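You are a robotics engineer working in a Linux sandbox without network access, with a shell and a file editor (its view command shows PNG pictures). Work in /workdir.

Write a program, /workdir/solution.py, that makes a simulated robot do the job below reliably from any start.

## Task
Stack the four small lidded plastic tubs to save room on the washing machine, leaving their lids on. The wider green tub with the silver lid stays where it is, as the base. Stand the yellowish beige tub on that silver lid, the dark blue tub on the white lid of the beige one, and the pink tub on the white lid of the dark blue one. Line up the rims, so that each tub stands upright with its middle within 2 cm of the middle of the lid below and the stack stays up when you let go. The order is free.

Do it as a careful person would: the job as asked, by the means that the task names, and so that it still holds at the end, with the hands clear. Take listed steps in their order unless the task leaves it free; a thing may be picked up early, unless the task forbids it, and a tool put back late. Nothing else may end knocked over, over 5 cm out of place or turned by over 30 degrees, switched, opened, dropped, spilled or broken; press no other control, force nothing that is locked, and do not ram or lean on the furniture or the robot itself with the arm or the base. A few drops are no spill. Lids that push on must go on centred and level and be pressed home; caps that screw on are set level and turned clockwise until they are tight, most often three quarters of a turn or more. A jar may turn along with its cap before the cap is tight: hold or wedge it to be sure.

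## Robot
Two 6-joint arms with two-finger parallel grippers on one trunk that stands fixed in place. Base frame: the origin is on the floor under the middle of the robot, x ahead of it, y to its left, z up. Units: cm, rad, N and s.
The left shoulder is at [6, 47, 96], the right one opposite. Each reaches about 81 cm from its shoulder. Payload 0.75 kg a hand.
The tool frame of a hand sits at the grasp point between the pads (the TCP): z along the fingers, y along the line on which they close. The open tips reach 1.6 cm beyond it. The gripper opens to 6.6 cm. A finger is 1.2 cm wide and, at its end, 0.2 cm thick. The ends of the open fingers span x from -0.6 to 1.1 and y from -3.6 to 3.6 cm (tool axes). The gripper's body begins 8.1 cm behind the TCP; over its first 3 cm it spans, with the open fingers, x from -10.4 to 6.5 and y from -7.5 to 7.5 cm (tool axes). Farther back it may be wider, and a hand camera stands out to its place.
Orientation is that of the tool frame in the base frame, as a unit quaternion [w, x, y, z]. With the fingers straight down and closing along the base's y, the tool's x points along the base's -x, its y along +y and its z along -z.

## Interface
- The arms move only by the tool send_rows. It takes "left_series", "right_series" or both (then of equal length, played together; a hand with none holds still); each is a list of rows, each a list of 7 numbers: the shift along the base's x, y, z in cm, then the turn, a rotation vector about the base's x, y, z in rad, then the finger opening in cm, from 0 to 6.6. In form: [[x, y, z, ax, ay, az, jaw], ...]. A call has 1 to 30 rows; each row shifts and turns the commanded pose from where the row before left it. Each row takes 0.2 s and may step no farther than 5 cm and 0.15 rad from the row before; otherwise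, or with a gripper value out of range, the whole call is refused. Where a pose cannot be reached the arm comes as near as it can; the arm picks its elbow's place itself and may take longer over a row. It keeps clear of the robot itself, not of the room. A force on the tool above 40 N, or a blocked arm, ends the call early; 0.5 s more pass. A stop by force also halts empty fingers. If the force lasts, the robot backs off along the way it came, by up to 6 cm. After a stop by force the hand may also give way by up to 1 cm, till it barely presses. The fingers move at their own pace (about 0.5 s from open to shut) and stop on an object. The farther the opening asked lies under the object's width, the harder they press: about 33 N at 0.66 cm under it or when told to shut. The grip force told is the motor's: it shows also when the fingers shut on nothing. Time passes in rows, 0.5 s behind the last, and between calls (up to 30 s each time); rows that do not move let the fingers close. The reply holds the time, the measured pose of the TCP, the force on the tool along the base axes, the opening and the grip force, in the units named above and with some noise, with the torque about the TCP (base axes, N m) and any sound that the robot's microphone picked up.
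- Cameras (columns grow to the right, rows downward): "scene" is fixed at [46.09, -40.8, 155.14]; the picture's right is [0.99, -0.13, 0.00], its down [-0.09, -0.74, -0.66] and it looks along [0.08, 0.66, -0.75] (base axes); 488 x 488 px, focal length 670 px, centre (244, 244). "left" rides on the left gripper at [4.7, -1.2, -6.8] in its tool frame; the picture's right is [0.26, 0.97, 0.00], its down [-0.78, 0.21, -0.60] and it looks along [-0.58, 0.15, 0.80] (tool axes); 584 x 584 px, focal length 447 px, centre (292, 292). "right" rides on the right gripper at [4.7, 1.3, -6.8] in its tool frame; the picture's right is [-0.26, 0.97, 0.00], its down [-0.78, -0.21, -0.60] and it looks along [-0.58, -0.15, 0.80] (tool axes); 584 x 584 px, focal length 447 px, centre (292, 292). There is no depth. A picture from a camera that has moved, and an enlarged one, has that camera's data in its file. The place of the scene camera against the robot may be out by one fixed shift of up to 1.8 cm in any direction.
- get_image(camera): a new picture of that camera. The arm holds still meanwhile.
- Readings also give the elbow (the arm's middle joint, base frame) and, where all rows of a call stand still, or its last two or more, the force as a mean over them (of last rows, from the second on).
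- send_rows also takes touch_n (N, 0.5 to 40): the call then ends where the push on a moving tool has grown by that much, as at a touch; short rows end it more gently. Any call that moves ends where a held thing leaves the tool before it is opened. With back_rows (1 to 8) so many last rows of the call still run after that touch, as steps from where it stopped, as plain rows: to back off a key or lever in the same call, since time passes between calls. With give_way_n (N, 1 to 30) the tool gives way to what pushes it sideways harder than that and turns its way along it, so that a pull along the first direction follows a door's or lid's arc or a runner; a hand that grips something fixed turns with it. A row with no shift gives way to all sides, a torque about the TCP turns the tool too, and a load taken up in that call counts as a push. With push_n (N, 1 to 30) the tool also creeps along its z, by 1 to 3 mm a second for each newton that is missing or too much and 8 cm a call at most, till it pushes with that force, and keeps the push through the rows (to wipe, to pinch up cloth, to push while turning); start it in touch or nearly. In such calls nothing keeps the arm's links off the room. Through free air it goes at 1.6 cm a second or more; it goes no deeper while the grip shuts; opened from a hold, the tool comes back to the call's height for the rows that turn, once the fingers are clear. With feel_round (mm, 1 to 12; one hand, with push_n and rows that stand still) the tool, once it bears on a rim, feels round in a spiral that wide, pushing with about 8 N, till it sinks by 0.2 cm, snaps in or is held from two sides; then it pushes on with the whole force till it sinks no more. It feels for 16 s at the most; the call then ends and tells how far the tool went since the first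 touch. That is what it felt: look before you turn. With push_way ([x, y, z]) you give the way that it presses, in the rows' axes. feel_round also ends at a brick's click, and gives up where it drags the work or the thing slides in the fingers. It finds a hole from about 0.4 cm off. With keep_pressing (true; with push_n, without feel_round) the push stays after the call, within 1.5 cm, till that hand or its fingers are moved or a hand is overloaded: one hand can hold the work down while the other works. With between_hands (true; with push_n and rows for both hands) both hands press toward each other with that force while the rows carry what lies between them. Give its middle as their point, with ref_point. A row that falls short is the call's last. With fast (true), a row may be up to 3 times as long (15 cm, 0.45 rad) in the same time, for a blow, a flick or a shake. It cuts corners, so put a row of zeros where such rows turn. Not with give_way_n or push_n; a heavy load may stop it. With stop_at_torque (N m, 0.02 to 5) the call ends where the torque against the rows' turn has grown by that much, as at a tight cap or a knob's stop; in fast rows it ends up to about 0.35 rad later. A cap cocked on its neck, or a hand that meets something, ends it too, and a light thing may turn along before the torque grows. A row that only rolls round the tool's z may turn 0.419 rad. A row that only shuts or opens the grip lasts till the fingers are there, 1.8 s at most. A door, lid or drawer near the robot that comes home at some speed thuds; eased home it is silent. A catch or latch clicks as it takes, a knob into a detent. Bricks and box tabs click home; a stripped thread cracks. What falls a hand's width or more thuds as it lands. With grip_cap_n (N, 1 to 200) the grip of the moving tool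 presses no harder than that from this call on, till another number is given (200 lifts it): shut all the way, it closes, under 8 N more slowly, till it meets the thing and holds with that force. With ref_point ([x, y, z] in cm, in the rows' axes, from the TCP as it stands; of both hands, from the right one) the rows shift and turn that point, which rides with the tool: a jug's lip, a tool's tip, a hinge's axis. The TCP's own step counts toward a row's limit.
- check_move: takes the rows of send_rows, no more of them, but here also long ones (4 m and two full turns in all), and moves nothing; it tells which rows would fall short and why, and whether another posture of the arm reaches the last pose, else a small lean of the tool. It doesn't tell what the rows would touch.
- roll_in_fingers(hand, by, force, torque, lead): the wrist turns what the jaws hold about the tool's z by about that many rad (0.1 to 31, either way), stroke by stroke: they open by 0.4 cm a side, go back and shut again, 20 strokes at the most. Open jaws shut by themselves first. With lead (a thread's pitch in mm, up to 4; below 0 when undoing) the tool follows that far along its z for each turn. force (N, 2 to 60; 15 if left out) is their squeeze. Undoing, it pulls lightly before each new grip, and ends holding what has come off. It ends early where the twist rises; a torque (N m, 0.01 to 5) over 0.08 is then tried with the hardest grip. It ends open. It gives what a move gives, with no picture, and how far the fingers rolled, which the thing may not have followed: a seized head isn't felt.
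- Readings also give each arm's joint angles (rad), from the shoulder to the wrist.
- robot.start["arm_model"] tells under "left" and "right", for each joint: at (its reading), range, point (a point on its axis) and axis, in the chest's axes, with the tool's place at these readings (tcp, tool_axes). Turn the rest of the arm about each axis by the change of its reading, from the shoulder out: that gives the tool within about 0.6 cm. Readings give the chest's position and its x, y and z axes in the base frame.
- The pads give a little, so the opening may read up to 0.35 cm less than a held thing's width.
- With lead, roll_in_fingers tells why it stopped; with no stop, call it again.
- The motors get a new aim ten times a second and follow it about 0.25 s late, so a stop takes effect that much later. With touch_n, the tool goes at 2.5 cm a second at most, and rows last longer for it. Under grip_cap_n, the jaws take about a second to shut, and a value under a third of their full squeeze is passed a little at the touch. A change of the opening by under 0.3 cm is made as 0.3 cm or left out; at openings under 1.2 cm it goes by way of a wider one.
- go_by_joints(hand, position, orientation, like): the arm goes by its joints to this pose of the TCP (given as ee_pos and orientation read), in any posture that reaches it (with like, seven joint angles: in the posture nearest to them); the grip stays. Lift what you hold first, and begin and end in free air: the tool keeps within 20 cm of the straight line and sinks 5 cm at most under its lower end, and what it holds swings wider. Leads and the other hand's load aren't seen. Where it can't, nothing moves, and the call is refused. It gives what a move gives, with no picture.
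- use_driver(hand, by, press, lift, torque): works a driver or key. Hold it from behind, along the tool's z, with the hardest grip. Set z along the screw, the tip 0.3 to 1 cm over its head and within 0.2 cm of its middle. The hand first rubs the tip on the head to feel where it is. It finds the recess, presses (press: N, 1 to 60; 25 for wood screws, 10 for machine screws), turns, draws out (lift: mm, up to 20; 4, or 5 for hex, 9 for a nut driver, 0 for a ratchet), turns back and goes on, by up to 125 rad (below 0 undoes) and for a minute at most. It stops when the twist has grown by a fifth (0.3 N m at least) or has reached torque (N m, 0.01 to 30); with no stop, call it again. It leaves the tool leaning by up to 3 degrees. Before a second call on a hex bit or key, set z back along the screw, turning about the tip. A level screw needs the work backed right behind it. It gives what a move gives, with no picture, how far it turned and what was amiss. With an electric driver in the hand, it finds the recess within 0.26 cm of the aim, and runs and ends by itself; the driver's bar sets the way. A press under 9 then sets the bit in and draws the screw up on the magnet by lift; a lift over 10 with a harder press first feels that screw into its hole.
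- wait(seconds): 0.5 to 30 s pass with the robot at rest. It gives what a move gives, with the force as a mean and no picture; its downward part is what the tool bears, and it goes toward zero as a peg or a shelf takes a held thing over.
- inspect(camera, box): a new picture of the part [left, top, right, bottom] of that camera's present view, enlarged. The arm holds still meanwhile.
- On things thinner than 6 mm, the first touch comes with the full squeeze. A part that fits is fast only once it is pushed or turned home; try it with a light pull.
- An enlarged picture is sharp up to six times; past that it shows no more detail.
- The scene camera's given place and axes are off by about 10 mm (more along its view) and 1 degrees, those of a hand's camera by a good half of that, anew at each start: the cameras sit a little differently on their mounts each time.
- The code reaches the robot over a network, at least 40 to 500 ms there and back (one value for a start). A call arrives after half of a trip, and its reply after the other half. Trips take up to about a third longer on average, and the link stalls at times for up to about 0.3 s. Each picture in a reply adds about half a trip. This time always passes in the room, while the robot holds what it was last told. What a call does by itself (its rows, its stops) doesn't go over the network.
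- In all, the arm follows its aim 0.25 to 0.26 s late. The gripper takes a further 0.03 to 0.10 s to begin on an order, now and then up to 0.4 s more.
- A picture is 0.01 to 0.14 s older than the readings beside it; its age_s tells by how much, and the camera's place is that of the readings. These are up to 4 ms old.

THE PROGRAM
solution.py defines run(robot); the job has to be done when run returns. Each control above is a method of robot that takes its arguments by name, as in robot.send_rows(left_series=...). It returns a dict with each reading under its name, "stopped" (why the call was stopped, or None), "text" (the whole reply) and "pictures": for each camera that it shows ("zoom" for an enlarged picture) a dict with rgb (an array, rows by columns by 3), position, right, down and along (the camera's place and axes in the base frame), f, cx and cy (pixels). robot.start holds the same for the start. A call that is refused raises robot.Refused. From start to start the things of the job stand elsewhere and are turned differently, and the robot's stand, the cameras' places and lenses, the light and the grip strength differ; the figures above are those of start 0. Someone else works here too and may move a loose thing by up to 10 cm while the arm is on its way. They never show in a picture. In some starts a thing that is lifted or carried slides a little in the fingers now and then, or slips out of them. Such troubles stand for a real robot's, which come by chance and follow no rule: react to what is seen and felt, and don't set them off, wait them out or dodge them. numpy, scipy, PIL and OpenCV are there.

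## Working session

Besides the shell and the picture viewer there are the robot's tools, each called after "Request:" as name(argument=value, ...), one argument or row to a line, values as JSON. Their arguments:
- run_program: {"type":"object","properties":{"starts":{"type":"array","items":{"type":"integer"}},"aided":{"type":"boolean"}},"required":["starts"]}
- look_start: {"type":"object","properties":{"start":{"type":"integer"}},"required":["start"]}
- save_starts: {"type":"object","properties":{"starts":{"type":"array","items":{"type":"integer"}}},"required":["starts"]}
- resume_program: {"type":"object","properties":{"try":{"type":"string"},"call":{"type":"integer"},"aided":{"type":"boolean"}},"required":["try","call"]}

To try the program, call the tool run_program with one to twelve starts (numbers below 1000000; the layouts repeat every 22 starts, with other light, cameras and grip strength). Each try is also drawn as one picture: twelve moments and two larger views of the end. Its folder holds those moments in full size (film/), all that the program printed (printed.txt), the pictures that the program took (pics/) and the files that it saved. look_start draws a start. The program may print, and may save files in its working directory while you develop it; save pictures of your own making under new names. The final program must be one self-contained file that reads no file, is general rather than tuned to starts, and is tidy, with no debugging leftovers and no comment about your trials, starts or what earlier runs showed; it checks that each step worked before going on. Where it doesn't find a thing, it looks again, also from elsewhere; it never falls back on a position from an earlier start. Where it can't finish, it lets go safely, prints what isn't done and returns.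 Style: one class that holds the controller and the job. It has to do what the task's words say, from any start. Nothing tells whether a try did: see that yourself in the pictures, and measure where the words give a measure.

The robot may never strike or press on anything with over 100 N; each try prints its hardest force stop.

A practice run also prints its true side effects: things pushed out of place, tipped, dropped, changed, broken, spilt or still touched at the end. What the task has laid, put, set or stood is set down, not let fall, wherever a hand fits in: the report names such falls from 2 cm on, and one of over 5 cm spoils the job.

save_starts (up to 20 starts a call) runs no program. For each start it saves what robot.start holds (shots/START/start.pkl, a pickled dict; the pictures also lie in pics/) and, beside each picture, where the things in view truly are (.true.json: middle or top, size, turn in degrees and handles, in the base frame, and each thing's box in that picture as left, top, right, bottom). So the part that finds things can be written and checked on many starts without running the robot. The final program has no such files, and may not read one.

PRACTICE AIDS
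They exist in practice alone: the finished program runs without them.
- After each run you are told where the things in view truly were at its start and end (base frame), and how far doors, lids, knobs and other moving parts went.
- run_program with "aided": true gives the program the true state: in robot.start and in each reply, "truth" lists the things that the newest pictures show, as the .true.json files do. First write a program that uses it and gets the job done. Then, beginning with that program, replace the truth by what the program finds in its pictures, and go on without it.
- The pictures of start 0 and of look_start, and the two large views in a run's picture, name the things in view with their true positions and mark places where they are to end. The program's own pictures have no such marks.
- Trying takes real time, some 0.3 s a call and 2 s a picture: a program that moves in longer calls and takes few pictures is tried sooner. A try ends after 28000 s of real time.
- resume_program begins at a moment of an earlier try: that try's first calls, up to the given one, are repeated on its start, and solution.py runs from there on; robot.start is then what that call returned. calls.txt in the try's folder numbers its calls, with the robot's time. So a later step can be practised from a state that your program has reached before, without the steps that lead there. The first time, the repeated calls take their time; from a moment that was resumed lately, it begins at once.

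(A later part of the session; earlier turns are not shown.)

View /workdir/runs/031_start88021/film.png

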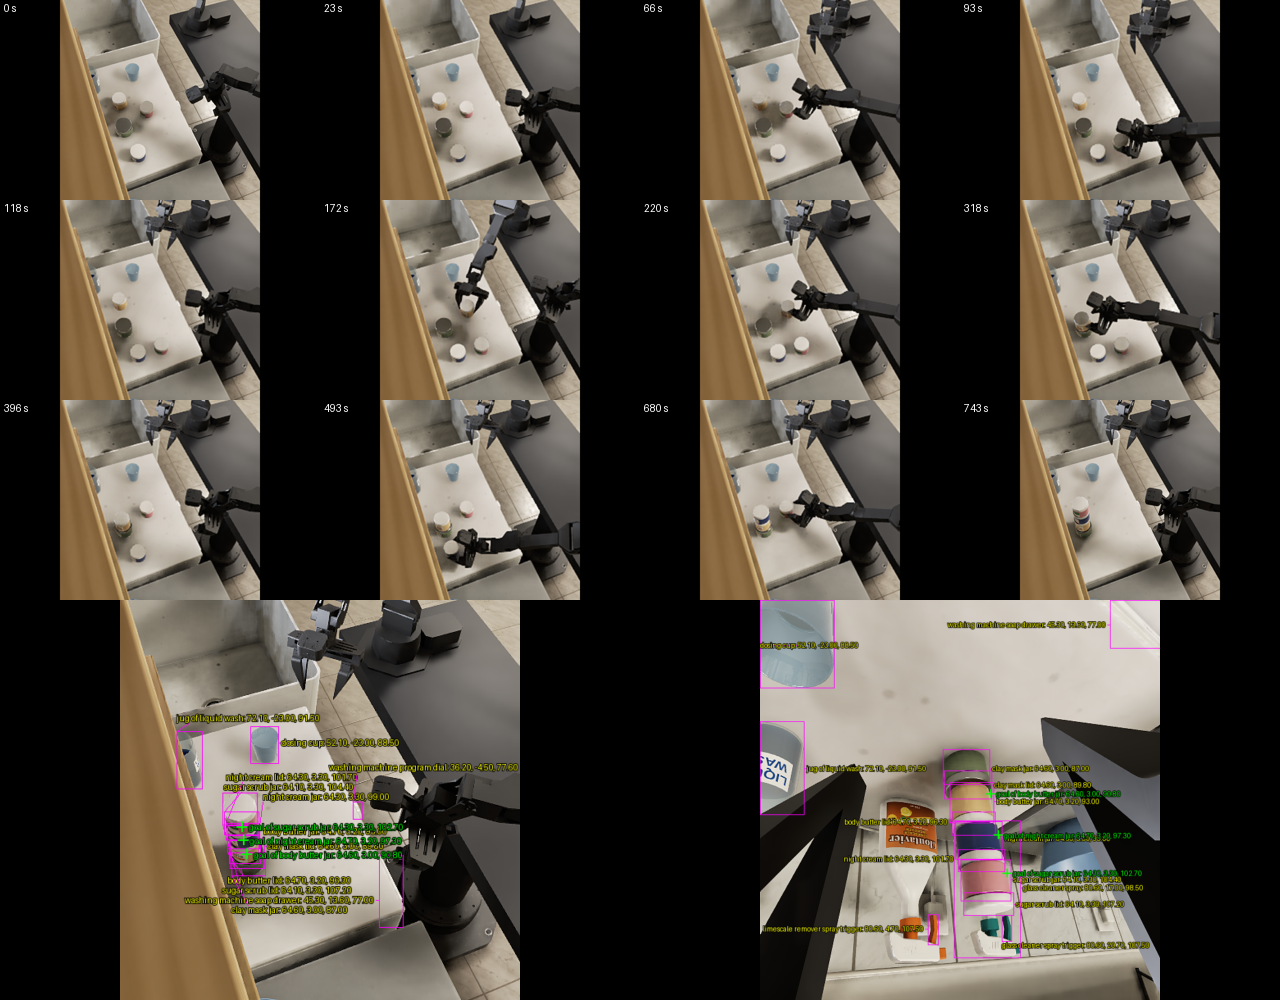

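View /workdir/runs/031_start88018/film.png

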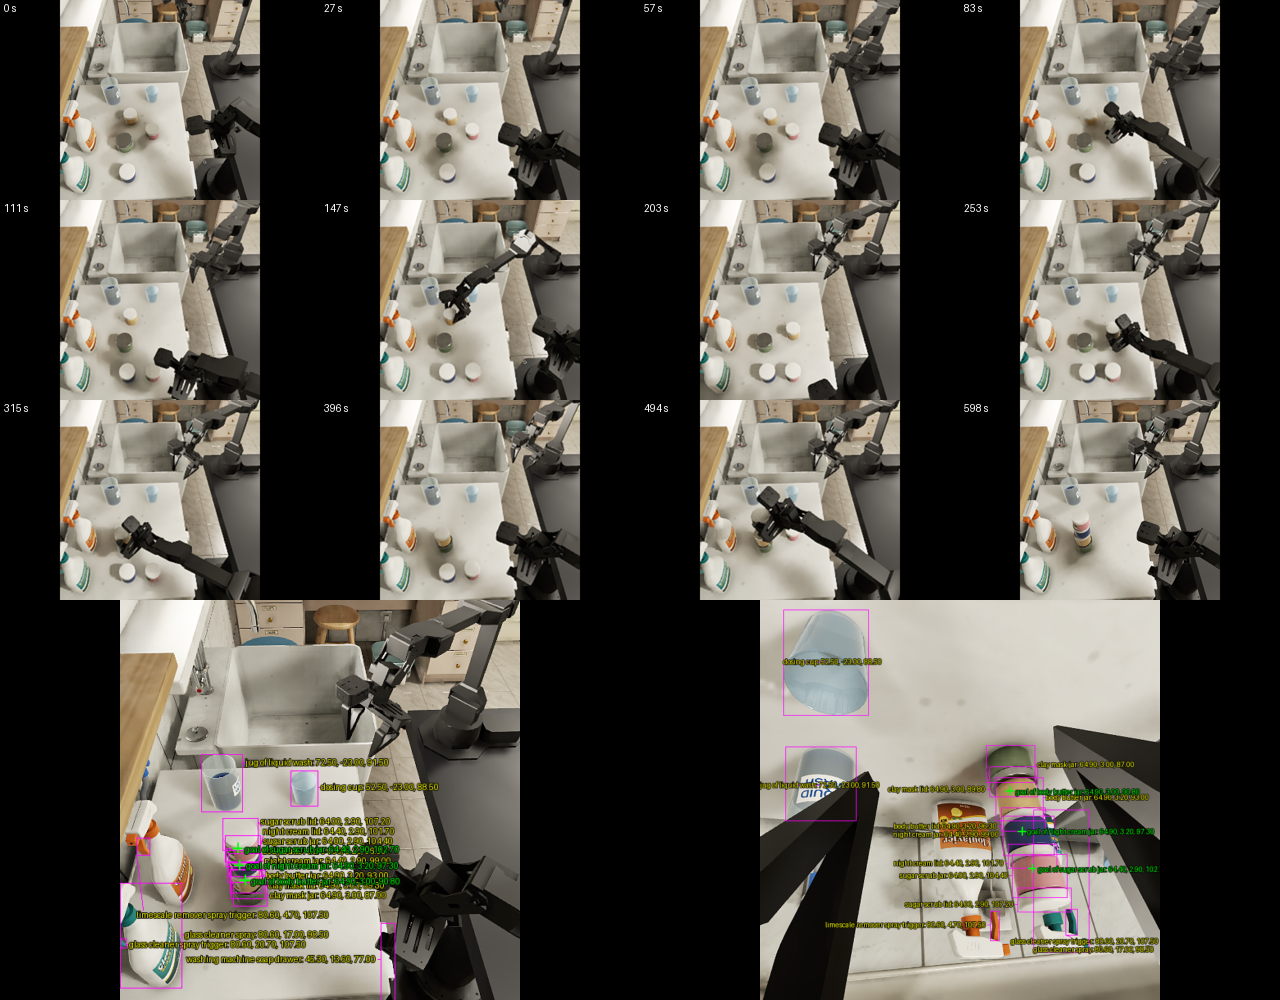

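```bash
cd /workdir && cmp solution.py dev/main.py && echo same && python -m py_compile solution.py && echo compiles && grep -nE "open\(|pickle|truth|imwrite|\.save\(|np\.load|import os|time\.sleep" solution.py; echo ---; for d in runs/029_* runs/031_*; do echo "$d: $(grep -c Setback $d/printed.txt)"; grep Setback $d/printed.txt | sed 's/^/     /'; done
```

```text
same
compiles
---
runs/029_start88000: 1
     Setback: the place for the pink tub is out of reach.
runs/029_start88001: 0
runs/029_start88002: 0
runs/029_start88003: 0
runs/029_start88004: 0
runs/029_start88005: 2
     Setback: the left arm's move is cut short: stopped in row 11 (left hand): the force on the tool passed its limit at 40 N (the readings are from after the stop); the commanded pose is now the measured one.
     Setback: the left arm's move is cut short: stopped in row 13 (left hand): the held thing left the tool; the commanded pose is now the measured one.
runs/029_start88006: 2
     Setback: the beige tub has slid in the fingers.
     Setback: the pink tub has slid in the fingers.
runs/029_start88007: 0
runs/029_start88008: 0
runs/029_start88009: 0
runs/029_start88010: 1
     Setback: the beige tub has slid in the fingers.
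runs/031_start88011: 0
runs/031_start88012: 0
runs/031_start88013: 0
runs/031_start88014: 0
runs/031_start88015: 1
     Setback: the pink tub has slid in the fingers.
runs/031_start88016: 0
runs/031_start88017: 0
runs/031_start88018: 2
     Setback: the left arm's move is cut short: stopped in row 6 (left hand): the held thing left the tool; the commanded pose is now the measured one.
     Setback: the pink tub has slid in the fingers.
runs/031_start88019: 1
     Setback: the fingers do not get round the pink tub.
runs/031_start88020: 1
     Setback: the beige tub has slid in the fingers.
runs/031_start88021: 6
     Setback: the beige tub has slid in the fingers.
     Setback: the left arm's move is cut short: stopped in row 6 (left hand): the held thing left the tool; the commanded pose is now the measured one.
     Setback: the blue tub has slid in the fingers.
     Setback: the left arm's move is cut short: stopped in row 10 (left hand): the held thing left the tool; the commanded pose is now the measured one.
     Setback: the pink tub has slid in the fingers.
     Setback: the place for the pink tub is out of reach.
```

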